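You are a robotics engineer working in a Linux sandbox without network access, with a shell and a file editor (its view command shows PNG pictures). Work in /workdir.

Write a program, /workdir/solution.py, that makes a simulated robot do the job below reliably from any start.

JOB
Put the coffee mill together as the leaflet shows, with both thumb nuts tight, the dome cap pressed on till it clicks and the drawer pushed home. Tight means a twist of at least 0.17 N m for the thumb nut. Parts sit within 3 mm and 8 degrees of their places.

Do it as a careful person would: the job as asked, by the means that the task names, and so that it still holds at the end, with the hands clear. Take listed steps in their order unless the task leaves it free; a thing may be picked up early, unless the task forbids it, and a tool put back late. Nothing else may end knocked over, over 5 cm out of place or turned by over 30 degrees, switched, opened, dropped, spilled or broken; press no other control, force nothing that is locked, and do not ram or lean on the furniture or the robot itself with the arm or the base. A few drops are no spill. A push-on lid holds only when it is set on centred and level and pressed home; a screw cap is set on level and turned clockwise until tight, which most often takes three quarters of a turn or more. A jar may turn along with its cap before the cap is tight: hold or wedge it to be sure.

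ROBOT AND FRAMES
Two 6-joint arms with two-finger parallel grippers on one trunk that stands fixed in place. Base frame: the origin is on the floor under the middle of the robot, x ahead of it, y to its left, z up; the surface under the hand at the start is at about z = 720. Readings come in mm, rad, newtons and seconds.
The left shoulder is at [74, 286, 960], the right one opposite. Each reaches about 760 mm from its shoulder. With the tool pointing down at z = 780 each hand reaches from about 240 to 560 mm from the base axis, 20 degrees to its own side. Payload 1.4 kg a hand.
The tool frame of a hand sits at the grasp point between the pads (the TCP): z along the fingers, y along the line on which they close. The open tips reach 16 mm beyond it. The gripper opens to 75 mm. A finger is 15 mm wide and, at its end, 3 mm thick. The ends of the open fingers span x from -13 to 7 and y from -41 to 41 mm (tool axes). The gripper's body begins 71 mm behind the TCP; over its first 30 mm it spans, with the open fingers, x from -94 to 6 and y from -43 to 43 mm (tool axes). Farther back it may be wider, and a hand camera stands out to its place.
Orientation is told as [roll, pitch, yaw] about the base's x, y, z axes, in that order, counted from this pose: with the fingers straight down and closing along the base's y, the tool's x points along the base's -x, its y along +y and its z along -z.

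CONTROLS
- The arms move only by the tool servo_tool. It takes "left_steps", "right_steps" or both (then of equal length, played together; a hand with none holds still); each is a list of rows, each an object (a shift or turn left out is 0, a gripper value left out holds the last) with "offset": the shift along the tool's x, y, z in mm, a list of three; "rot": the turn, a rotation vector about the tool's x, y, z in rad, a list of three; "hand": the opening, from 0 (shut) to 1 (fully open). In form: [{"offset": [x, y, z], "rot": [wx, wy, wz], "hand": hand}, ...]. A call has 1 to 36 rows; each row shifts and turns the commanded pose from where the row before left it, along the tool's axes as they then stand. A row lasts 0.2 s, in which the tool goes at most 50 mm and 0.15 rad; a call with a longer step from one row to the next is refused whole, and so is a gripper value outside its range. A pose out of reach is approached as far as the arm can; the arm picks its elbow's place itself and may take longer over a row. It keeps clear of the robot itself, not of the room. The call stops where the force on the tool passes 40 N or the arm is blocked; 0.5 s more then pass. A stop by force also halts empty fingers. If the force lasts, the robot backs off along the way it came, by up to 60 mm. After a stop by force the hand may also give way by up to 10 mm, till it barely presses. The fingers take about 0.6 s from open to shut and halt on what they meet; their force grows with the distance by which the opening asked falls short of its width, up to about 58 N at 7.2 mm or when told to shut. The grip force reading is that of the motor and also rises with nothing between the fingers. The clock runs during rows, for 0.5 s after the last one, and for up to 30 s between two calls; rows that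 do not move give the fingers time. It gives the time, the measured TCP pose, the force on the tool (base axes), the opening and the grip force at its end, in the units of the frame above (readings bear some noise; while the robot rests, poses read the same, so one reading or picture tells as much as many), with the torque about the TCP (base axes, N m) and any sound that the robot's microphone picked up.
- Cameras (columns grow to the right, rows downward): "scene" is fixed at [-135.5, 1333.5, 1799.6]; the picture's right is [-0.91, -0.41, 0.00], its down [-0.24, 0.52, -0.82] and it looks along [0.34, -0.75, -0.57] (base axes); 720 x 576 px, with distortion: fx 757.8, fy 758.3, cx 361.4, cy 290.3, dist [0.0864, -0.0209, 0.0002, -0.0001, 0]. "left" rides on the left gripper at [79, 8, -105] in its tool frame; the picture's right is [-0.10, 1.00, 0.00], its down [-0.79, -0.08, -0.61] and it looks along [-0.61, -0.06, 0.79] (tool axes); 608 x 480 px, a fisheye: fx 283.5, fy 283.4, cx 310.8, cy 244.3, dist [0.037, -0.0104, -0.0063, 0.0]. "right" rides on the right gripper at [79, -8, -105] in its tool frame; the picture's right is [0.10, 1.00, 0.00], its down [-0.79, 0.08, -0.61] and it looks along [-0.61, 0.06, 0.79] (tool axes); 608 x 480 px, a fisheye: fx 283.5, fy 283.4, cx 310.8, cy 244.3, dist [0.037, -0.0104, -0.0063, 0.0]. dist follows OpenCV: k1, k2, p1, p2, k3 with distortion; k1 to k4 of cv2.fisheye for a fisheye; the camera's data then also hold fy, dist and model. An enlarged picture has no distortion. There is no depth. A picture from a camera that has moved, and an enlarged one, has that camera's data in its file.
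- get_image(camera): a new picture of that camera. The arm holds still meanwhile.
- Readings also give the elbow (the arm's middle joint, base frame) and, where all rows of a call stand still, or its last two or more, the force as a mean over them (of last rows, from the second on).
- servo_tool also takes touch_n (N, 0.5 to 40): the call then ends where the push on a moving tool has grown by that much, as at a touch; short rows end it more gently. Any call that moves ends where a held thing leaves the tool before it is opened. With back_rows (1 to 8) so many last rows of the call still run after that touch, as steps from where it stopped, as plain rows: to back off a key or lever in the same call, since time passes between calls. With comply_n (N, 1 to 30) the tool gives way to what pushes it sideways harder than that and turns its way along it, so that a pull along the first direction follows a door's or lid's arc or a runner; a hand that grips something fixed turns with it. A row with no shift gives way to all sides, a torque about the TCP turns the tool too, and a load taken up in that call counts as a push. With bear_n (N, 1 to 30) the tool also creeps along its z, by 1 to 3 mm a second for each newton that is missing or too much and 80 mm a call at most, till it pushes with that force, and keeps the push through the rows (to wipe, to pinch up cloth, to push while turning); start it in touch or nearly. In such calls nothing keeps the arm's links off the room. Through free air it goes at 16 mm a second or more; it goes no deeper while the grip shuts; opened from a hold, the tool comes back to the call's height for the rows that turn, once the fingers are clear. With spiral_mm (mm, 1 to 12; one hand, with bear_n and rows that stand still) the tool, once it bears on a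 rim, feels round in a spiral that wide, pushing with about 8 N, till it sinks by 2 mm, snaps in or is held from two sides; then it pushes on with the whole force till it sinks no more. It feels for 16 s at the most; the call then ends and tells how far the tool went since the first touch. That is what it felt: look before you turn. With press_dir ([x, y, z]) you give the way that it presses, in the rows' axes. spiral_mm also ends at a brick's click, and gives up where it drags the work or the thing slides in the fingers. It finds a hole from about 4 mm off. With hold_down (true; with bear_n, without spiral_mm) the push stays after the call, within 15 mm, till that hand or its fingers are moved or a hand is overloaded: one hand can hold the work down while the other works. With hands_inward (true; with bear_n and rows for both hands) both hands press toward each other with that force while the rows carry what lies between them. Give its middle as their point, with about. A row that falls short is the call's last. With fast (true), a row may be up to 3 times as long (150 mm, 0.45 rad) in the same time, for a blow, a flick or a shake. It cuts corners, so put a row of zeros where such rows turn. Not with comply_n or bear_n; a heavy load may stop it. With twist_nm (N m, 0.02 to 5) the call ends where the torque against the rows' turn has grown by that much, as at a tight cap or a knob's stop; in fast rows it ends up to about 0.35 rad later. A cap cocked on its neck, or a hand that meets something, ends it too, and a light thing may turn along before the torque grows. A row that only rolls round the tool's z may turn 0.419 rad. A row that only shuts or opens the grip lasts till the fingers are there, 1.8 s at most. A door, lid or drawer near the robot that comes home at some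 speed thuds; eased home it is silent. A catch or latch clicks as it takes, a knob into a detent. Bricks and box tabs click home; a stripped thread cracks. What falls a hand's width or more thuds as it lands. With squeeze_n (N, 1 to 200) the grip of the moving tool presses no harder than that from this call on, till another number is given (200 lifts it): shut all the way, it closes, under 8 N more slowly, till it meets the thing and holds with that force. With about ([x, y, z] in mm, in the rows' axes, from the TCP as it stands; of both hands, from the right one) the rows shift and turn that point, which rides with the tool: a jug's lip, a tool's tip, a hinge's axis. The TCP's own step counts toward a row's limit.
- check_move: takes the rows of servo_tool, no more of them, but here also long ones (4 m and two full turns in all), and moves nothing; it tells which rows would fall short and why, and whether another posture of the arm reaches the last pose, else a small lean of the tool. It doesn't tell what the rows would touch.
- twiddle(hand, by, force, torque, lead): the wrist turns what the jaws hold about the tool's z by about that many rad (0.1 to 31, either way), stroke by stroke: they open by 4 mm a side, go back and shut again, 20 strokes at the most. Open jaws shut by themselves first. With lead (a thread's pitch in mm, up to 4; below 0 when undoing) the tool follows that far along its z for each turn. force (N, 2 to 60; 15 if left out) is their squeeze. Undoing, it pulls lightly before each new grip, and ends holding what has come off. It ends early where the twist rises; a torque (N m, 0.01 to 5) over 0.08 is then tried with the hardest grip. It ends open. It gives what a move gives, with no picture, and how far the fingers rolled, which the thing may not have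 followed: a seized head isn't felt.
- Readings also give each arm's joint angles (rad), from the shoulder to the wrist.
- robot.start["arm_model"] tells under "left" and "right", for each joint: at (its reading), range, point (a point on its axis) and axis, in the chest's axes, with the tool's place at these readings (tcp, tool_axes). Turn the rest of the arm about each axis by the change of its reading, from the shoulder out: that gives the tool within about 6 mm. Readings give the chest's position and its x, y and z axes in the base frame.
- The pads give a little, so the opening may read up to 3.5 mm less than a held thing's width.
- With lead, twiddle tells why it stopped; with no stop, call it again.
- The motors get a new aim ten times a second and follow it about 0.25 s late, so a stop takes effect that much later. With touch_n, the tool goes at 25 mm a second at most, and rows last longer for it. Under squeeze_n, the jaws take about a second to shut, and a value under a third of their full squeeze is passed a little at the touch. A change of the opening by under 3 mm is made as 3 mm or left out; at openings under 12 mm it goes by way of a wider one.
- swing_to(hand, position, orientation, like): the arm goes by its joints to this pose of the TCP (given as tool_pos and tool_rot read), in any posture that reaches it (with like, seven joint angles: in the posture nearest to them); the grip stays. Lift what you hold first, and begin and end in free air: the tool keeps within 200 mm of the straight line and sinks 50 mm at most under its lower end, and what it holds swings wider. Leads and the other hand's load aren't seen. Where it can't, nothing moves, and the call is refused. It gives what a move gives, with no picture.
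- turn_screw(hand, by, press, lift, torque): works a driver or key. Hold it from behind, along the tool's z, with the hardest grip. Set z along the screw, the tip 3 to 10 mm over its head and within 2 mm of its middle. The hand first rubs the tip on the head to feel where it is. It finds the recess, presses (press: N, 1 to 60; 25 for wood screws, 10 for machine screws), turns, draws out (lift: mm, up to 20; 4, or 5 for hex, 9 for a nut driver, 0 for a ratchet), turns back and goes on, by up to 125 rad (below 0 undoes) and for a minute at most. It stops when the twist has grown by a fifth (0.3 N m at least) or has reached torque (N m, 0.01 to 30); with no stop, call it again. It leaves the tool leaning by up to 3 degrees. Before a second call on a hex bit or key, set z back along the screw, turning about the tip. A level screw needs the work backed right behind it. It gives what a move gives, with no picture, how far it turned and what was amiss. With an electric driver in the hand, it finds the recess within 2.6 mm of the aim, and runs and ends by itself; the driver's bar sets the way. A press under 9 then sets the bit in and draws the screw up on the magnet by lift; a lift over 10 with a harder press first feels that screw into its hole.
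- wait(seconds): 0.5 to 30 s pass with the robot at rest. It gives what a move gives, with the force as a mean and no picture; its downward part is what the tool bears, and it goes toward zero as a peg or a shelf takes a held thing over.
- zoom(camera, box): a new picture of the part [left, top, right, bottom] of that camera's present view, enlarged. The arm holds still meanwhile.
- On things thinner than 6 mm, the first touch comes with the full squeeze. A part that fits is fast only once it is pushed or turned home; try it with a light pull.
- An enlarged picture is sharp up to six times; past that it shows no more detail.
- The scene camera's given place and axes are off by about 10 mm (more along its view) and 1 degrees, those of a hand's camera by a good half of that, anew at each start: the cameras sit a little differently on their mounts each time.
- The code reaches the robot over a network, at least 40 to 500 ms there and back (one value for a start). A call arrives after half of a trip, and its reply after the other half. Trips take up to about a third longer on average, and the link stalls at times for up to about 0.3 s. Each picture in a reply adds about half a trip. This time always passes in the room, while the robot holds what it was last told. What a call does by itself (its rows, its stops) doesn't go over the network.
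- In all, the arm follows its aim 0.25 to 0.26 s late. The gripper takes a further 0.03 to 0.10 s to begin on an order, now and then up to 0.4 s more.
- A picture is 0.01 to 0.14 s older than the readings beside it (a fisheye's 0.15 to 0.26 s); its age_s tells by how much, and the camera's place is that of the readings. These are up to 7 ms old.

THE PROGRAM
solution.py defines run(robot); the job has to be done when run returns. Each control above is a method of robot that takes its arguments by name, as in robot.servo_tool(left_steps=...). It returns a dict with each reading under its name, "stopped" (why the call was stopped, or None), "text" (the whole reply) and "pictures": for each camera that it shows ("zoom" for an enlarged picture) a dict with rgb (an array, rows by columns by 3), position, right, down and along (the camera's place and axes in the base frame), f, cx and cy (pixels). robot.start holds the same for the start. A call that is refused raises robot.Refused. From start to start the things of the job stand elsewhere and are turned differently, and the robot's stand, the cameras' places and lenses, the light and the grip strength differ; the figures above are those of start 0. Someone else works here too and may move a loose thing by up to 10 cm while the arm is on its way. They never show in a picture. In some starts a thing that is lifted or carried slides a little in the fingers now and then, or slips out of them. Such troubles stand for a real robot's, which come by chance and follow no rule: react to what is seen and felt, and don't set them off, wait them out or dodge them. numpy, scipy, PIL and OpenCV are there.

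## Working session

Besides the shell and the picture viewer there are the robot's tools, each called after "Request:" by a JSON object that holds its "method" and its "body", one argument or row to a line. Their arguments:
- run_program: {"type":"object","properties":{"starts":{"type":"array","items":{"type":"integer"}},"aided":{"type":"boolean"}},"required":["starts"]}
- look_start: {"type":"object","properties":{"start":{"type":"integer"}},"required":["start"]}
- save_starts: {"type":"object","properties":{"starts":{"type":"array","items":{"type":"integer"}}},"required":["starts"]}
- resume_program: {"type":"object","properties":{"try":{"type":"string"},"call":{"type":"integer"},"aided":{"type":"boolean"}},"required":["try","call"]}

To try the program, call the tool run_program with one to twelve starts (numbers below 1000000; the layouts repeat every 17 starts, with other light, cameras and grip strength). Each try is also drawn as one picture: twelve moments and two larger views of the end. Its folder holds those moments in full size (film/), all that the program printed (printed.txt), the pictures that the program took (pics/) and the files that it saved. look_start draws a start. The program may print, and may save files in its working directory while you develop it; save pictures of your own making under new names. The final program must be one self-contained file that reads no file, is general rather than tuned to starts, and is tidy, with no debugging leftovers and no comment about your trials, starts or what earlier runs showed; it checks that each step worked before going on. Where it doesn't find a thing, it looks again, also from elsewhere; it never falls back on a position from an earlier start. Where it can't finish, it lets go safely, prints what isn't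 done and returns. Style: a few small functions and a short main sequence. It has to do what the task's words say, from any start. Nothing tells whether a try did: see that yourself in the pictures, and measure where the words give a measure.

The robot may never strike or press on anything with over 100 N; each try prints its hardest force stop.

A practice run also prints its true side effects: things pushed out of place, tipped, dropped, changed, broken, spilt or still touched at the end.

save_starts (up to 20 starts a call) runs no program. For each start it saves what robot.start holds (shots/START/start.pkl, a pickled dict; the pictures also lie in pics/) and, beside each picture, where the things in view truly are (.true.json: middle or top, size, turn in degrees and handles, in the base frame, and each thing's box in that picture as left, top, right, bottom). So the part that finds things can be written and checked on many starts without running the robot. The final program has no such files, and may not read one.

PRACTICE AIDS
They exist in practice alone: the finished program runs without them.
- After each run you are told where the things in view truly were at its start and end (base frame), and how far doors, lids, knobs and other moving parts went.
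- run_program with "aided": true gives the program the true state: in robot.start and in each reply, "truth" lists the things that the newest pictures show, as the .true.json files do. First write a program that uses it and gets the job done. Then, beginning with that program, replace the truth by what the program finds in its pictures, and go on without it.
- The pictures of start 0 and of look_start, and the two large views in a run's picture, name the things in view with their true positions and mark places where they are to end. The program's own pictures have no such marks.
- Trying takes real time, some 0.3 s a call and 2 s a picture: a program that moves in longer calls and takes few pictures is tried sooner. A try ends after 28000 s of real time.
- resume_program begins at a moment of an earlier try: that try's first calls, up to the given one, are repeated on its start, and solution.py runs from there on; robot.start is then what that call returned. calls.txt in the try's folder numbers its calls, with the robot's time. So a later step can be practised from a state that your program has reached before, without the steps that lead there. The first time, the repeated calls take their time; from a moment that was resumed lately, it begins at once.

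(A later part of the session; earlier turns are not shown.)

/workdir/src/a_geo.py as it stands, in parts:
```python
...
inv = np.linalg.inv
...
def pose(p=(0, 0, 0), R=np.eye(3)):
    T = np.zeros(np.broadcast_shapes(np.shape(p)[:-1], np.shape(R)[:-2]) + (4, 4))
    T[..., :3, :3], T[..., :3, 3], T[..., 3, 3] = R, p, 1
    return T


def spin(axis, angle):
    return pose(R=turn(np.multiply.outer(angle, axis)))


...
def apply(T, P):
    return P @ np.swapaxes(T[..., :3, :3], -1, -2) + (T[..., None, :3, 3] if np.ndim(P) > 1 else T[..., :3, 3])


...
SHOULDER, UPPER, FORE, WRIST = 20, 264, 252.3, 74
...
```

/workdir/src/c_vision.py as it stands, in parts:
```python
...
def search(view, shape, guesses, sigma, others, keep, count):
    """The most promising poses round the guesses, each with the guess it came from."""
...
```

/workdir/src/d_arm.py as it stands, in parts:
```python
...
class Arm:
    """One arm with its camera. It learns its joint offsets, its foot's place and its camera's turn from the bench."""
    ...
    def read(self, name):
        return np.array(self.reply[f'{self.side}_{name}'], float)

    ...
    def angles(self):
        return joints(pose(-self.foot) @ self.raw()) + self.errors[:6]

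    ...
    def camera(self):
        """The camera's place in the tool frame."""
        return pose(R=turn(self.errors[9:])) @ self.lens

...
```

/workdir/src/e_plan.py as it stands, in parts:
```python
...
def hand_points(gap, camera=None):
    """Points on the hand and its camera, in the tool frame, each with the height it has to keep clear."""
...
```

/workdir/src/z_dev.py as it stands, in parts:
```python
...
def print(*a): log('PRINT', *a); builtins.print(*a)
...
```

View /tmp/p.png

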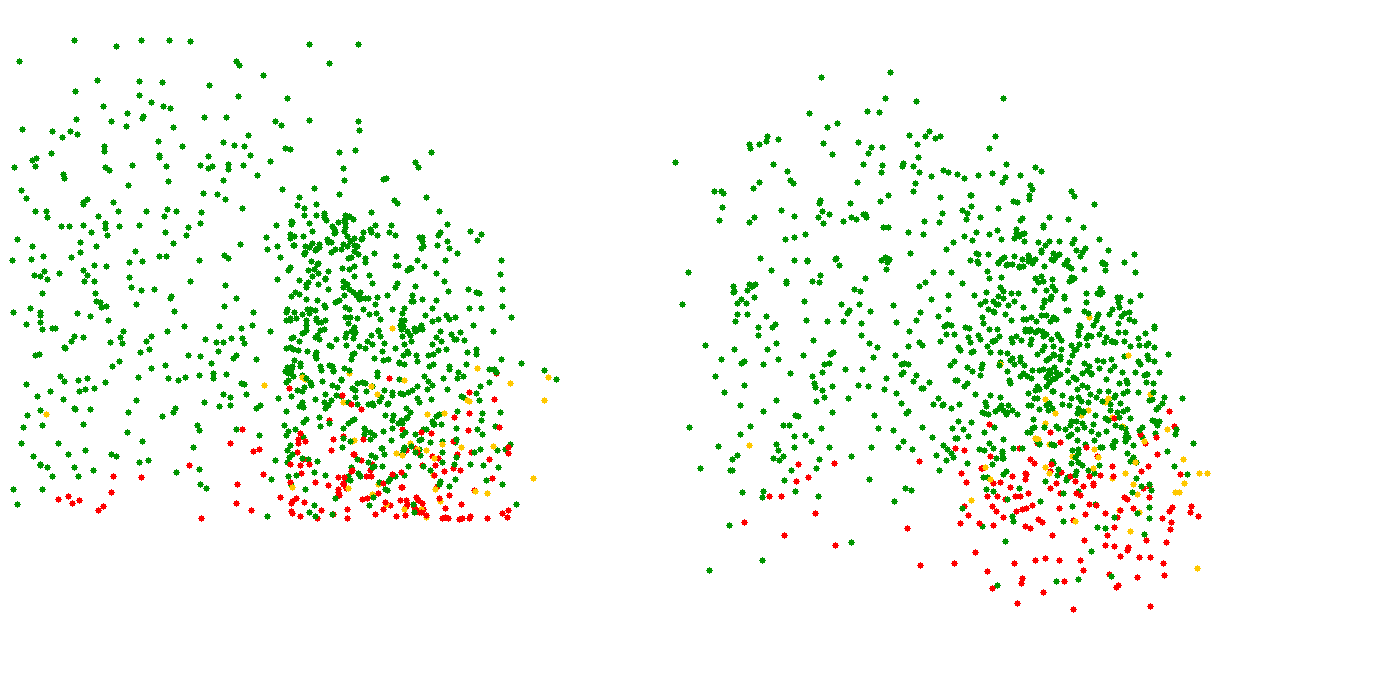

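```bash
cd /workdir; cat > /tmp/a.py <<'E'
exec(open('/workdir/tools/lib.py').read())
import re
D=[]
for s in (13,16): D+=pickle.load(open(f'/workdir/runs/032_start{s}/checks.pkl','rb'))
st=pickle.load(open('/workdir/shots/0/start.pkl','rb'))
class Fake: start=st
arms={s:Arm(Fake,s) for s in ('left','right')}
def links(q):
    L=[(0 * Z, Z), (SHOULDER * X, Y), (UPPER * Z, Y), (FORE * Z, Y), (-WRIST * Z, X), (0 * Z, Z)]
    T=np.eye(4);o=[]
    for k,(l,a) in enumerate(L): T=T@pose(l)@spin(a,q[k]);o.append(T[:3,3].copy())
    return np.array(o)
S=[]
for side,T,q,text in D:
    a=arms[side]
    bad='body' in text and 'no clear' in text
    other='fall short' in text and not bad
    if other: continue
    m=re.search(r'short by ([\d.]+) mm',text)
    S.append((bad,T,a,q,float(m.group(1)) if m else 0))
y=np.array([s[0] for s in S])
def dist(P,x0,z0): return np.hypot(np.maximum(0,P[:,0]-x0),np.maximum(0,P[:,2]-z0))
res=[]
H=[apply(T,hand_points(75,a.camera())[0]) for _,T,a,q,_ in S]
for x0 in range(120,200,10):
  for z0 in range(860,960,10):
    d=np.array([dist(P,x0,z0).min() for P in H])
    for th in range(0,60,5):
        res.append((((d<=th)!=y).sum(),((d>th)&y).sum(),x0,z0,th))
print(sorted(res)[:8],len(y),y.sum())
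_,_,x0,z0,th=sorted(res)[0]
d=np.array([dist(P,x0,z0).min() for P in H])
np.set_printoptions(precision=1,linewidth=200,threshold=100000)
for i in np.flatnonzero(((d<=th)!=y)):
    b,T,a,q,sh=S[i]; L=links(q)+a.foot; P=H[i][dist(H[i],x0,z0).argmin()]
    print(b,sh,round(d[i]),a.side[0],'near',P,apply(inv(T),P),'elbow',L[2],'wr',L[3],L[4],'q',q)
E
python /tmp/a.py | cut -c1-230 | head -60
```

```text
[(np.int64(20), np.int64(4), 160, 860, 5), (np.int64(21), np.int64(6), 160, 870, 0), (np.int64(21), np.int64(10), 160, 860, 0), (np.int64(23), np.int64(8), 150, 860, 10), (np.int64(25), np.int64(15), 150, 860, 5), (np.int64(26), n
True 32.0 6 r near [ 166.  -398.2  862.3] [  6.7 -44.4  -8.4] elbow [  25.3 -281.8 1217.3] wr [ 221.7 -384.8 1097. ] [ 225.4 -386.7 1023.1] q [-0.5 -0.2  2.3 -2.1 -0.  -0.1]
False 0 0 r near [ 135.2 -464.4  850.8] [  99.7  -15.7 -121.2] elbow [  95.6 -323.5 1223. ] wr [ 222.1 -406.9 1021.3] [ 239.1 -418.1  950.2] q [-0.6  0.1  2.4 -2.8  0.3  0.8]
False 0 1 r near [154.9 -39.5 860.9] [ 6.5 40.3 15.2] elbow [  88.3 -237.2 1219.4] wr [ 184.1  -24.9 1122.3] [ 188.6  -14.9 1049.1] q [ 1.1  0.2  1.8 -2.1  0.1  0.8]
False 0 5 l near [ 164.8 -156.7  838.3] [  8. -66. -69.] elbow [ 135.7  104.6 1143.7] wr [ 212.8  -94.4 1009.1] [ 227.8 -133.1  947.9] q [-1.2  0.8  1.3 -2.7 -0.1 -0.2]
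True 55.0 39 l near [156.6 440.6 899.2] [ 6.5 40.3 15.2] elbow [-136.   228.9 1092.3] wr [ 100.3  314.6 1114.1] [ 144.8  330.7 1057.2] q [ 0.3 -1.   2.5 -2.2  0.5  0.5]
False 0 4 l near [ 164.1 -127.4  860.9] [ -8.8 -41.   11.3] elbow [ 122.6  107.6 1150.9] wr [ 199.9 -129.9 1115. ] [ 203.6 -141.  1042. ] q [-1.3  0.8  1.  -1.9 -0.2 -0.8]
False 0 0 r near [ 159.  -467.6  787.4] [  6.9  48.1 -20. ] elbow [  81.8 -382.4 1215.8] wr [ 118.4 -520.8 1008. ] [ 119.3 -524.4  934.1] q [-1.3  0.2  2.3 -2.6  0.7  1.5]
False 0 0 r near [157.8 115.7 859.9] [ 101.4    5.3 -109.2] elbow [ 170.1 -108.5 1131.3] wr [ 282.9   87.7 1019.7] [285.8  92.7 945.9] q [ 1.   0.9  1.2 -2.1 -0.2 -1.2]
False 0 0 r near [146.3  97.4 859.1] [ 89.6   6.4 -94. ] elbow [ 114.8 -139.3 1177.4] wr [ 189.3   79.4 1076.1] [ 185.9   69.3 1002.9] q [ 1.2  0.6  1.4 -1.8 -0.7 -1.8]
False 0 0 r near [ 150.8 -533.4  834.3] [-40.1 -49.7 -23.9] elbow [  81.  -321.4 1223.8] wr [ 171.1 -413.3 1006.8] [ 198.8 -441.5  944.2] q [-0.8  0.   2.6 -3.2 -0.5 -0.6]
True 19.0 8 r near [163.6  97.9 867.5] [-87.4  63.6 -69. ] elbow [ 165.7 -100.2 1125.1] wr [ 269.    95.1 1003.3] [271.6  99.9 929.5] q [ 1.1  0.9  1.2 -2.1  0.5  1.4]
False 0 0 r near [158.9 140.2 857.1] [  98.6  -22.6 -109.2] elbow [ 142.4  -93.2 1129.3] wr [ 233.   134.  1067.4] [228.8 123.5 994.2] q [ 1.2  0.9  0.9 -1.7 -0.7 -1.8]
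False 0 1 r near [161.3 -18.5 860.5] [  6.8  40.7 -17.3] elbow [  75.9 -266.  1223.4] wr [ 166.8  -71.9 1090.3] [ 173.6  -57.3 1018.1] q [ 1.1  0.1  2.1 -2.3 -0.2 -0.8]
False 0 0 r near [ 102.2 -549.   854.3] [  98.6  -22.6 -109.2] elbow [  72.8 -323.7 1223.9] wr [ 163.3 -491.7 1058.8] [ 164.5 -493.8  984.9] q [-1.1  0.   2.3 -2.3  0.6  1.5]
True 114.0 82 l near [201.6 132.  930.1] [  2.5 -40.3  15.2] elbow [ -35.6  449.2 1135.5] wr [ 100.3  237.2 1151.2] [ 124.4  199.6 1092.2] q [-1.  -0.8  2.4 -2.2  0.5  0.5]
False 0 0 l near [119.  -39.2 859.2] [ 90.4  -3.8 -96.1] elbow [  95.   172.5 1199. ] wr [ 150.9  -30.6 1060.1] [ 162.4  -72.7 1000.3] q [-1.3  0.4  1.7 -2.8  0.4  0.5]
False 0 2 l near [161.7 -34.5 857.4] [-98. -66. -69.] elbow [ 149.2  148.8 1173.3] wr [ 252.1  -25.8 1023.1] [253.4 -27.9 949.1] q [-1.   0.6  1.6 -2.2 -0.1 -1.2]
False 0 0 l near [156.5  87.1 854.1] [ 90.4  -3.8 -96.1] elbow [ 149.8  210.9 1201.5] wr [ 272.3   89.4 1017.5] [278.3  83.5 943.9] q [-0.8  0.4  2.  -2.5  0.1  0.7]
False 0 0 l near [ 73.3   5.  859.6] [ 102.2   -2.7 -111.4] elbow [  70.2  235.4 1220.1] wr [ 101.5   36.9 1067.6] [ 108.9   -9.8 1010.6] q [-1.4  0.2  2.  -2.9  0.7  0.7]
False 0 0 l near [146.6 489.7 740.9] [ 101.9    4.3 -123.3] elbow [ 163.   423.8 1183.1] wr [191.9 458.6 934.9] [219.  491.1 874.2] q [ 0.9  0.6  2.4 -3.6 -0.5 -0.6]
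```

```bash
cd /workdir; sed -n '517,558p;594,668p' runs/031_start13/log.txt | cut -c1-170
```

```text
 d200 nut 0.81 at [-56.1  56.2   5.8] lean 0 yaw 0 moved [ 0.6 -0.   0.7 -0.3  0.3 -0.5]
CHECKPOINT 6nut 833 pics 213 t 1769.0 cpu 116.42
PLAN collar left cost 3.82 G [ 1.5  5.5 18.3] tilt 35.99 w 33 place None
|cap 2 0.18|cap 91 0.30|cap 171 0.10|collar 2 0.64|collar 81 0.14
 d201 collar 0.77 at [-253.9 -311.3  -79.7] lean 2 yaw 12 moved [-0.5  0.9  6.   5.6 11.8 -0.2]
 d202 collar 0.86 at [-258.5 -310.5  -85.2] lean 2 yaw 12 moved [-4.6  0.9 -5.5  0.7  0.6 -0.3]
   off [-6.5 15.9 -1.6  0.5  0.2 -0.2]
 d203 collar 0.85 at [-259.9 -310.8  -85.5] lean 2 yaw 11 moved [-1.4 -0.3 -0.3  0.   0.  -0. ]
   off [-6.5 16.  -1.6  0.4  0.2 -0.3]
 d204 collar 0.86 at [-260.7 -310.7  -85.4] lean 2 yaw 11 moved [-0.7  0.1  0.1  0.1  0.1 -0.1]
   off [-6.5 16.  -1.6  0.3  0.1 -0.3]
   gap 0.0
PRINT Trying again: the collar has slipped.
 d205 scan right [-310.5 -301.8  124.4] t 1830.0 cpu 119.51
|crank 9 0.14|crank 72 0.21|crank 74 0.22|cap 9 0.12|cap 88 0.05|cap 175 -0.04|collar 2 0.82|collar 68 0.31
 d206 spot [-273.1 -313.5] r 22 -> collar ERR 6 lean 2 true 0 cpu 121.26
PLAN collar right cost 3.13 G [-2.4 -4.2 15.1] tilt 29.99 w 33 place None
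|cap 2 0.04|cap 87 0.05|cap 172 -0.15|collar 0 0.77|collar 90 0.18
 d207 collar 0.85 at [-267.9 -318.8  -86.9] lean 0 yaw 9 moved [-2.6  1.4 -1.6  1.2  1.7 -0. ]
 d208 collar 0.84 at [-268.2 -317.6  -86.8] lean 1 yaw 9 moved [-0.3  1.2  0.  -0.   0.1  0.2]
   off [ 1.1 -2.6  1.8 -0.1 -0.1 -0.8]
 d209 collar 0.84 at [-268.5 -316.9  -87.2] lean 1 yaw 9 moved [-0.2  0.7 -0.4  0.1  0.   0. ]
   off [ 1.2 -2.1  1.9 -0.6 -0.2 -0.2]
 d210 collar 0.85 at [-268.9 -317.   -87.3] lean 1 yaw 9 moved [-0.4 -0.1 -0.1  0.   0.1  0. ]
   off [ 1.2 -2.2  1.8  0.1 -0.2 -0. ]
   gap 32.8
   #897 right servo_tool F[-0.3 -0.1  0.9] M[0.0, 0.01, 0.01] gap 0.0 :: stopped in row 6 (right hand): the held thing left the tool; the commanded pose is now the measur
PRINT Trying again: the hand met something.
 d211 scan right [-335.1 -293.6  118.8] t 1873.2 cpu 124.41
|crank 13 0.47|crank 62 0.59|crank 63 0.58|cap 1 0.44|cap 86 0.51|cap 171 0.45|collar 9 0.85|collar 92 0.46
 d212 spot [-345. -146.] r 364 -> collar ERR 3 lean 9 true 0 cpu 125.97
PLAN collar left cost 5.29 G [ 2.   7.4 19. ] tilt 47.99 w 33 place None
|cap 8 0.30|cap 89 0.18|cap 167 -0.00|collar 2 0.76|collar 95 0.10
 d213 collar 0.83 at [-270.2 -302.9  -79.1] lean 2 yaw -16 moved [ -1.   -1.   12.2  -1.7   9.  -14.1]
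 d214 collar 0.89 at [-267.9 -300.5  -84.7] lean 1 yaw -17 moved [ 2.4  2.3 -5.6  1.1  0.5 -0.7]
   off [-6.2  4.3 -3.  -1.1  0.3  0.5]
 d215 collar 0.89 at [-266.5 -300.1  -84.8] lean 1 yaw -17 moved [ 1.4  0.4 -0.1  0.1  0.1 -0.2]
   off [-6.6  3.9 -2.6 -1.7 -0.3 -0.5]
 d216 collar 0.89 at [-265.7 -299.3  -85.7] lean 1 yaw -17 moved [ 0.8  0.7 -0.9 -0.   0.1  0.2]
   off [-6.7  3.8 -2.4 -2.  -0.6 -0.8]
   gap 31.9
 d217 collar 0.87 at [-277.4 -287.4  -61.3] lean 1 yaw -18 moved [-5.7  4.2  1.3 -1.2 -1.5 -0.7]
CHECKPOINT 7collar 977 pics 242 t 1996.3 cpu 133.2
PLAN crank left cost 10.99 G [71.4  6.  32.3] tilt 35.99 w 24 place [-237.3  191.8  -85.3]
 d232 crank 0.89 at [-141.1 -171.2  -60.1] lean 77 yaw -110 moved [1.2 0.6 7.3 4.2 9.6 2.8]
 d233 crank 0.46 at [-137.7 -167.4  -64.9] lean 79 yaw -115 moved [ 3.4  3.7 -4.8  1.2 -1.8 -3.7]
 d234 crank 0.66 at [-136.8 -166.4  -69.1] lean 83 yaw -112 moved [ 4.3  4.7 -9.  -5.3 -5.3 -5.3]
   off [-15.   15.6  -2.1  10.5   4.8   5.5]
 d235 crank 0.74 at [-143.2 -161.4  -62.1] lean 85 yaw -109 moved [-6.4  5.1  7.  -0.1 -1.7  3.3]
   off [ 4.8 -5.7 -1.4 -0.8  1.3 -3.1]
 d236 crank 0.85 at [-146.9 -162.8  -61. ] lean 86 yaw -105 moved [-3.7 -1.4  1.1  0.7 -0.9  4.8]
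   off [-1.4  4.  -0.7 -1.2  0.7 -4.6]
   gap 22.6
 d237 crank 0.80 at [-149.7 -153.7  -30.5] lean 94 yaw -105 moved [-0.2  3.2  1.4 -3.4 -8.1 -0.4]
   set down [-33.5 -39.  -42.1 -42.8] [ 3.3  2.3  9.2 -0.1  0.4 -0.1]
 d238 crank 0.86 at [-237.7  195.8  -84.1] lean 0 yaw -28 moved [-2.4 -0.3  2.5 -0.3  0.3  6.7]
PLAN crank right cost 4.05 G [74.9 -3.3 28.8] tilt 23.99 w 24 place None
 d239 crank 0.84 at [-232.  197.  -80.] lean 1 yaw -28 moved [ 5.7  1.2  4.1  1.4  0.2 -0.1]
 d240 crank 0.83 at [-231.9  196.1  -79.7] lean 1 yaw -28 moved [ 0.1 -0.9  0.3 -0.9  0.2 -0.2]
   off [-61.2  17.2  -0.2   0.9  -0.1   5.3]
 d241 crank 0.82 at [-231.4  195.7  -79.3] lean 1 yaw -29 moved [ 0.5 -0.5  0.3  0.1  0.1 -0.1]
   off [-60.5  16.   -1.   -0.1  -0.    5. ]
 d242 crank 0.83 at [-231.3  195.7  -79.1] lean 1 yaw -28 moved [ 0.1  0.   0.2  0.1 -0.   0. ]
   off [-62.   15.8  -2.6   0.    0.3   5.1]
   gap 0.0
PRINT Trying again: the crank has slipped.
 d243 scan left [-339.5  220.4  123.3] t 2128.5 cpu 149.95
|cap 0 0.24|cap 86 0.41|cap 167 0.05|crank 1 0.90|crank 81 0.37|crank 88 0.35
 d244 spot [-196.  177.] r 52 -> crank ERR 3 lean 1 true 0 cpu 151.58
|crank 5 0.24|crank 80 0.23|crank 80 0.26|cap 2 -0.22|cap 81 0.44|cap 171 -0.01
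 d245 spot [-350.  330.] r 50 -> None  cpu 153.15
PLAN crank right cost 4.04 G [75.7 -2.7 28.8] tilt 23.99 w 24 place None
 d246 crank 0.83 at [-230.8  197.   -80.9] lean 1 yaw -28 moved [0.6 3.5 3.3 1.9 0.3 0.1]
 d247 crank 0.66 at [-228.7  200.5  -80.5] lean 2 yaw -29 moved [ 2.2  3.6  0.4  0.5  0.5 -1.1]
   off [-10.6  11.3 -10.3  -0.1  -0.1   2.4]
 d248 crank 0.79 at [-225.8  204.   -80.7] lean 2 yaw -33 moved [ 2.9  3.4 -0.3  0.3 -0.1 -3.6]
   off [-10.4  11.7 -10.3  -0.   -0.2   4.5]
 d249 crank 0.80 at [-225.4  206.4  -81.7] lean 1 yaw -35 moved [ 0.4  2.4 -1.  -1.1 -0.6 -1.6]
   off [-10.2  12.7 -10.2   1.2   0.5   2.8]
   gap 11.3
PRINT Trying again: the crank has slipped.
   slid 0.83 [-1.3 -1.5 34.9 39.2  4.8 -4.8]
   set down [-57.4 -57.2] [-15.3  31.    7.9   6.9  -2.5   4.5]
 d250 crank 0.23 at [-257.3  317.3  -72.6] lean 79 yaw -6 moved [3.3 1.2 3.3 0.4 0.7 3.9]
 d251 crank 0.30 at [-253.1  318.9  -71.4] lean 77 yaw -9 moved [ 7.5  2.9  4.5 -1.3  2.2  1.9]
PRINT Trying again: the crank is not where it was.
 d252 scan left [-274.9  299.7  124.4] t 2217.8 cpu 157.02
|cap 10 0.39|cap 92 0.37|cap 179 0.23|crank 1 0.90|crank 68 0.38|crank 65 0.49
 d253 spot [-197.  304.] r 52 -> crank ERR 5 lean 1 true 0 cpu 158.54
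|crank 9 -0.00|crank 76 -0.01|crank 70 -0.01|cap 10 0.40|cap 91 0.53|cap 170 0.20
 d254 spot [-65. 149.] r 6 -> None  cpu 159.5
PLAN crank right cost 5.37 G [78.  -5.  26.7] tilt 35.99 w 24 place None
 d255 crank 0.80 at [-211.3  344.8  -75.9] lean 1 yaw -67 moved [0.7 2.2 8.3 1.6 1.3 1.5]
 d256 crank 0.67 at [-203.3  341.5  -77.5] lean 0 yaw -61 moved [ 8.  -3.3 -1.6 -0.9 -1.1  5.8]
   off [-33.5  11.8  -9.1   1.2   1.   -4.3]
 d257 crank 0.84 at [-201.4  340.6  -77.5] lean 1 yaw -50 moved [ 1.9 -0.9 -0.   0.8  1.  11.4]
   off [-39.2  11.9  -8.4   0.4  -1.4  -9.2]
 d258 crank 0.80 at [-196.8  348.2  -82.7] lean 2 yaw -55 moved [ 4.6  7.6 -5.3 -1.   0.9 -4.9]
   off [-38.1   6.9  -8.9   1.6  -1.    8.6]
   gap 0.0
PRINT Trying again: the crank has slipped.
 d259 scan left [-222.4  316.8  122.4] t 2285.9 cpu 161.81
|cap 9 0.56|cap 93 0.65|cap 167 0.38|crank 18 0.47|crank 70 0.56|crank 74 0.46
 d260 spot [-17.4 144.8] r 68 -> None  cpu 163.05
|cap 5 0.39|cap 81 0.27|cap 174 0.34|crank 1 0.90|crank 76 0.32|crank 73 0.60
 d261 spot [-174.7  313.2] r 51 -> crank ERR 5 lean 1 true 0 cpu 164.57
PLAN crank left cost 6.1 G [71.2 -6.9 26.7] tilt 35.99 w 24 place None
 d262 crank 0.84 at [-201.6  345.8  -82.6] lean 1 yaw -55 moved [-3.5 -1.7  2.3  0.8  1.   0.6]
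 d263 crank 0.84 at [-203.   344.7  -82.3] lean 1 yaw -54 moved [-1.3 -1.1  0.3 -0.5  0.9  0.7]
   off [ 1.6  0.3  1.5  0.4 -1.3 -0.7]
   gap 22.3
 d264 crank 0.87 at [-206.4  345.4  -52.9] lean 2 yaw -54 moved [ 1.1  0.2  0.  -0.3  0.1 -0.4]
CHECKPOINT crank_held 1180 pics 277 t 2309.3 cpu 166.01
 d265 mill 0.14 [ -5.9 -12.2  -1.3   0.3   0.4  -3.4]
PRINT Trying again: the case is not where it was.
   slid 0.89 [ 1.7 -0.2 -1.  -1.5 -1.5 -1.7]
   set down [29.3 26.3 25.7] [ 49.  -65.1  82.2 -12.8 -12.5  -6.9]
```

```bash
cd /workdir; cat > /tmp/a.py <<'E'
exec(open('/workdir/tools/lib.py').read())
np.set_printoptions(precision=3)
for s in (0,5,9):
  st=pickle.load(open(f'/workdir/shots/{s}/start.pkl','rb'))
  class Fake: start=st
  for side in ('left','right'):
    a=Arm(Fake,side); print(a.angles(), a.read('joint angles'))
E
python /tmp/a.py; grep -n "PLAN crank" -A28 runs/031_start16/log.txt | cut -c1-170 | sed -n 1,110p
```

```text
[-0.809  0.378  1.11  -1.493  0.007  0.809] [0.808 0.379 0.    1.349 1.407 1.578 0.806]
[ 0.248  0.184  1.361 -1.548 -0.004 -0.248] [0.248 0.185 0.    1.6   1.353 1.576 0.248]
[-0.775  0.3    1.214 -1.521  0.008  0.77 ] [0.773 0.302 0.    1.452 1.381 1.578 0.77 ]
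[ 0.218  0.143  1.409 -1.556  0.004 -0.218] [0.218 0.145 0.    1.649 1.344 1.566 0.218]
[-0.749  0.266  1.098 -1.375 -0.009  0.745] [0.749 0.267 0.    1.339 1.525 1.562 0.745]
[ 0.263  0.205  1.336 -1.546  0.006 -0.265] [0.264 0.208 0.    1.574 1.354 1.566 0.264]
600:PLAN crank right cost 8.01 G [71.  -7.3 25.9] tilt 41.99 w 24 place None
601- d236 crank 0.88 at [-248.8 -227.2  -84.6] lean 0 yaw 35 moved [-1.4  1.2 -1.7  1.7  1.9  0.7]
602- d237 crank 0.84 at [-249.8 -227.2  -84.7] lean 1 yaw 35 moved [-1.   0.  -0.1  0.6  0.4  0. ]
603-   off [ 1.4 -0.6  0.3 -0.5 -0.2  0. ]
604-   gap 22.4
605- d238 crank 0.90 at [-249.8 -226.7  -58.7] lean 1 yaw 35 moved [ 0.8  0.6  0.1 -0.2 -0.  -0. ]
606-CHECKPOINT crank_held 981 pics 252 t 2015.7 cpu 144.29
607- d239 mill 0.74 [ 10.5 -14.9  -0.9  -0.3  -0.4   1. ]
608- d240 crank 0.86 at [  2.8  -0.4 106.1] lean 2 yaw -90 moved [ 0.6  0.1 -0.2 -0.2 -0.6 -1.1]
609- d241 spindle 0.81 at [ 0.1  0.2 -6.6] lean 1 yaw 90 moved [-0.   0.  -0.3  0.4 -0.2 -0.2]
610- d242 mill 0.75 [ 10.  -13.7  -0.8  -0.3  -0.5   1. ]
611-   line up [ 1.7 -1.7 -0.9 -0.2  0.3 -0. ]
612- d243 mill 0.75 [ 10.9 -15.2  -1.5  -0.2  -0.5   0.8]
613-   line up [-1.1  0.8 -0.7 -0.   0.4 -0.2]
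614- d244 mill 0.75 [ 11.3 -15.8  -0.5  -0.1  -0.7   0.7]
615-   line up [ 0.1  0.9 -2.1 -0.   0.1  0.1]
616-   sink [-1.8 -0.2 18.4 -0.1  0.2  0.1] [6.7 4.1 0.9]
617-   sink [-0.5 -0.4 16.6  0.  -0.3  0.2] [ 2.7  1.3 -1.9]
618-   sink [-0.6 -0.2 15.5  0.1 -0.2  0.1] [3.8 2.6 1.1]
619-   sink [-0.3 -0.3 12.8  0.1 -0.2  0.1] [-1.7 -1.1  0.3]
620-   sink [-0.7 -0.  11.  -0.1  0.2  0.1] [-2.9 -2.2 -0.1]
621-   stuck [-0.7 -0.  11.  -0.1  0.2  0.1]
622-   felt [-1.   0.3 10.8 -0.1  0.4 -0.3] [-6.5 -4.  -0.1] bias [-0.4  1.5 -0. ]
623-   sink [-0.1 -0.1 12.1  0.3 -0.3  0.4] [5.9 3.7 2.6]
624-   sink [-0.4  0.1 11.2  0.3 -0.3  0.4] [1.5 1.  2. ]
625- d245 mill 0.76 [ 11.  -16.1  -1.2  -0.2  -0.7   0.8]
626- d246 crank 0.86 at [-0.   1.9 76. ] lean 1 yaw -91 moved [ 0.5  0.2  0.  -0.1  0.4 -1.2]
627- d247 spindle 0.88 at [-0.2  0.6 -7.3] lean 2 yaw 118 moved [-0.3  0.4 -0.7 -1.3  0.5 28. ]
628-   stuck [  0.8  -1.2  12.    0.2   0.1 -28.9]
--
640:PLAN crank left cost 5.51 G [-6.6  0.  18.7] tilt 41.99 w 18 place None
641- d252 crank 0.86 at [-204.3 -137.6  -79.2] lean 1 yaw -114 moved [-2.2 -5.6  5.6 -1.3 -0.8 -0.2]
642- d253 crank 0.85 at [-204.8 -136.5  -79.2] lean 1 yaw -114 moved [-0.5  1.   0.1  0.  -0.1 -0. ]
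643-   off [-0.8 -0.5 -1.1  0.   0.3 -0. ]
644-   gap 17.2
645- d254 crank 0.86 at [-207.4 -138.3  -55.4] lean 1 yaw -113 moved [-1.3 -1.1 -0.3 -0.   0.2  0.6]
646-CHECKPOINT crank_held 1052 pics 266 t 2143.5 cpu 151.49
647- d255 mill 0.69 [ 11.7 -12.3  -0.1  -0.8  -0.1   1.3]
648- d256 crank 0.81 at [-3.9  0.9 99.1] lean 0 yaw -62 moved [-0.5  1.2  0.3  0.3  0.2  0. ]
649- d257 spindle 0.70 at [-0.3  0.4 -6.6] lean 2 yaw 103 moved [ -0.1  -0.2   0.7   1.5  -0.9 -14.9]
650- d258 mill 0.68 [  5.9 -13.8  -5.6  -0.2   0.1   0.9]
651-   line up [-7.9  3.5 -5.  -2.2  1.  -0.3]
652- d259 mill 0.69 [  5.6 -13.7  -5.4  -0.2   0.1   0.8]
653-   line up [-7.7  3.1 -5.  -2.2  1.  -0.5]
654- d260 mill 0.70 [  5.6 -13.7  -5.5  -0.2   0.2   0.8]
655-   line up [-8.   2.9 -4.9 -2.2  0.8 -0.7]
656- d261 mill 0.69 [  5.6 -13.9  -5.5  -0.3   0.1   0.9]
657-   line up [-7.9  2.7 -5.  -2.3  0.8 -0.8]
658- d262 mill 0.68 [  5.4 -14.2  -4.8  -0.4   0.2   1.1]
659- d263 crank 0.82 at [-11.2   2.4  84.5] lean 3 yaw -78 moved [ 0.2 -1.5  0.1 -0.3 -0.  -0.2]
660- d264 spindle 0.72 at [-0.5  0.4 -6.4] lean 1 yaw 106 moved [-0.2 -0.   0.2  0.1 -0.6  3. ]
661- d265 mill 0.73 [  7.9 -14.   -5.   -0.3   0.1   1.1]
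662-   line up [-6.7  0.  -4.5 -0.2  0.8 -0.1]
663- d266 mill 0.73 [  8.1 -14.1  -4.7  -0.4   0.2   1.1]
664-   line up [-6.7 -0.4 -4.5  0.3  0.8  0.2]
665- d267 mill 0.73 [  7.9 -13.3  -5.1  -0.4   0.3   1. ]
666-   line up [-6.5 -0.3 -4.5  0.1  0.9 -0. ]
667- d268 mill 0.72 [  8.5 -11.2  -5.   -0.3   0.4   1.2]
668-   line up [-6.3 -0.2 -4.6 -0.4  1.1 -0.2]
--
684:PLAN crank left cost 6.37 G [-7.6  0.  18. ] tilt 47.99 w 18 place None
685- d277 crank 0.85 at [-126.7  168.4  -66.2] lean 0 yaw 13 moved [ 1.2  1.4 -0.6 -0.2 -0.3  0.2]
686- d278 crank 0.88 at [-128.3  168.2  -65.8] lean 0 yaw 13 moved [-1.6 -0.2  0.4  0.2  0.3  0. ]
687-   off [ 0.7  0.5  1.4  0.  -0.2 -0. ]
688-   gap 17.2
689- d279 crank 0.81 at [-125.9  168.   -36.7] lean 1 yaw 13 moved [ 2.   0.8 -1.3 -0.4 -0.2  0.3]
690-CHECKPOINT crank_held 1166 pics 289 t 2304.6 cpu 163.96
691- d280 mill 0.74 [ 12.  -14.   -0.4  -0.8  -0.4   1.4]
692- d281 crank 0.82 at [-6.6 -1.4 93. ] lean 1 yaw -74 moved [-0.8  1.6  0.2  0.1  0.4 -0. ]
693- d282 spindle 0.82 at [-0.4  0.3 -5.3] lean 1 yaw 104 moved [ 0.1  0.   0.3 -0.1  0.3 -3. ]
694- d283 mill 0.73 [ 12.  -15.6  -0.1  -1.   -0.6   1.4]
695-   line up [-0.5  1.8 -4.1  0.   0.6  0.2]
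696- d284 mill 0.73 [ 10.7 -17.6   0.1  -1.   -0.5   1.1]
697-   line up [ 1.1  1.6  1.6 -0.1 -0.3  0.3]
698- d285 mill 0.73 [ 10.5 -17.3  -0.3  -0.9  -0.5   1.2]
699-   line up [ 0.3 -1.3  2.6 -0.3 -0.2 -0.2]
700- d286 mill 0.73 [ 11.5 -16.3   0.4  -0.9  -0.7   1.2]
701-   line up [-1.1 -1.3 -0.   0.1  0.1 -0. ]
702-   sink [-1.5  0.5 21.1  0.1  0.4  0. ] [ 0.2  0.1 -0.3]
703-   sink [ 0.9 -0.1 18.7 -0.1 -0.2  0.1] [10.2 -3.4  0.5]
704-   sink [-1.2 -1.4 12.5 -0.1  0.  -0. ] [-6.   2.8 -1.2]
705-   sink [ 1.1 -0.8 11.6 -0.4 -0.7 -0. ] [-1.7 -0.3  0.3]
706-   stuck [ 1.1 -0.8 11.6 -0.4 -0.7 -0. ]
707-   felt [-2.2  0.6 -0.3  0.3  1.1 -0.2] [ 6.8 -3.2 -1. ] bias [2.2 1.4 1.2]
708- d287 mill 0.70 [ 11.  -15.2   0.6  -0.9  -1.    1.2]
709- d288 crank 0.81 at [-3.3  0.1 64.9] lean 1 yaw -77 moved [-0.1  0.5  1.4  1.7 -0.   0.1]
710- d289 spindle 0.88 at [-0.5  0.3 -5.5] lean 3 yaw 152 moved [-0.1 -0.  -0.2 -1.7  0.  47.8]
711-   entered [-0.4  0.3  0.9  2.5  0.6 41.9]
712- d290 mill 0.72 [ 12.4 -14.   -0.   -0.7  -0.5   1.3]
```

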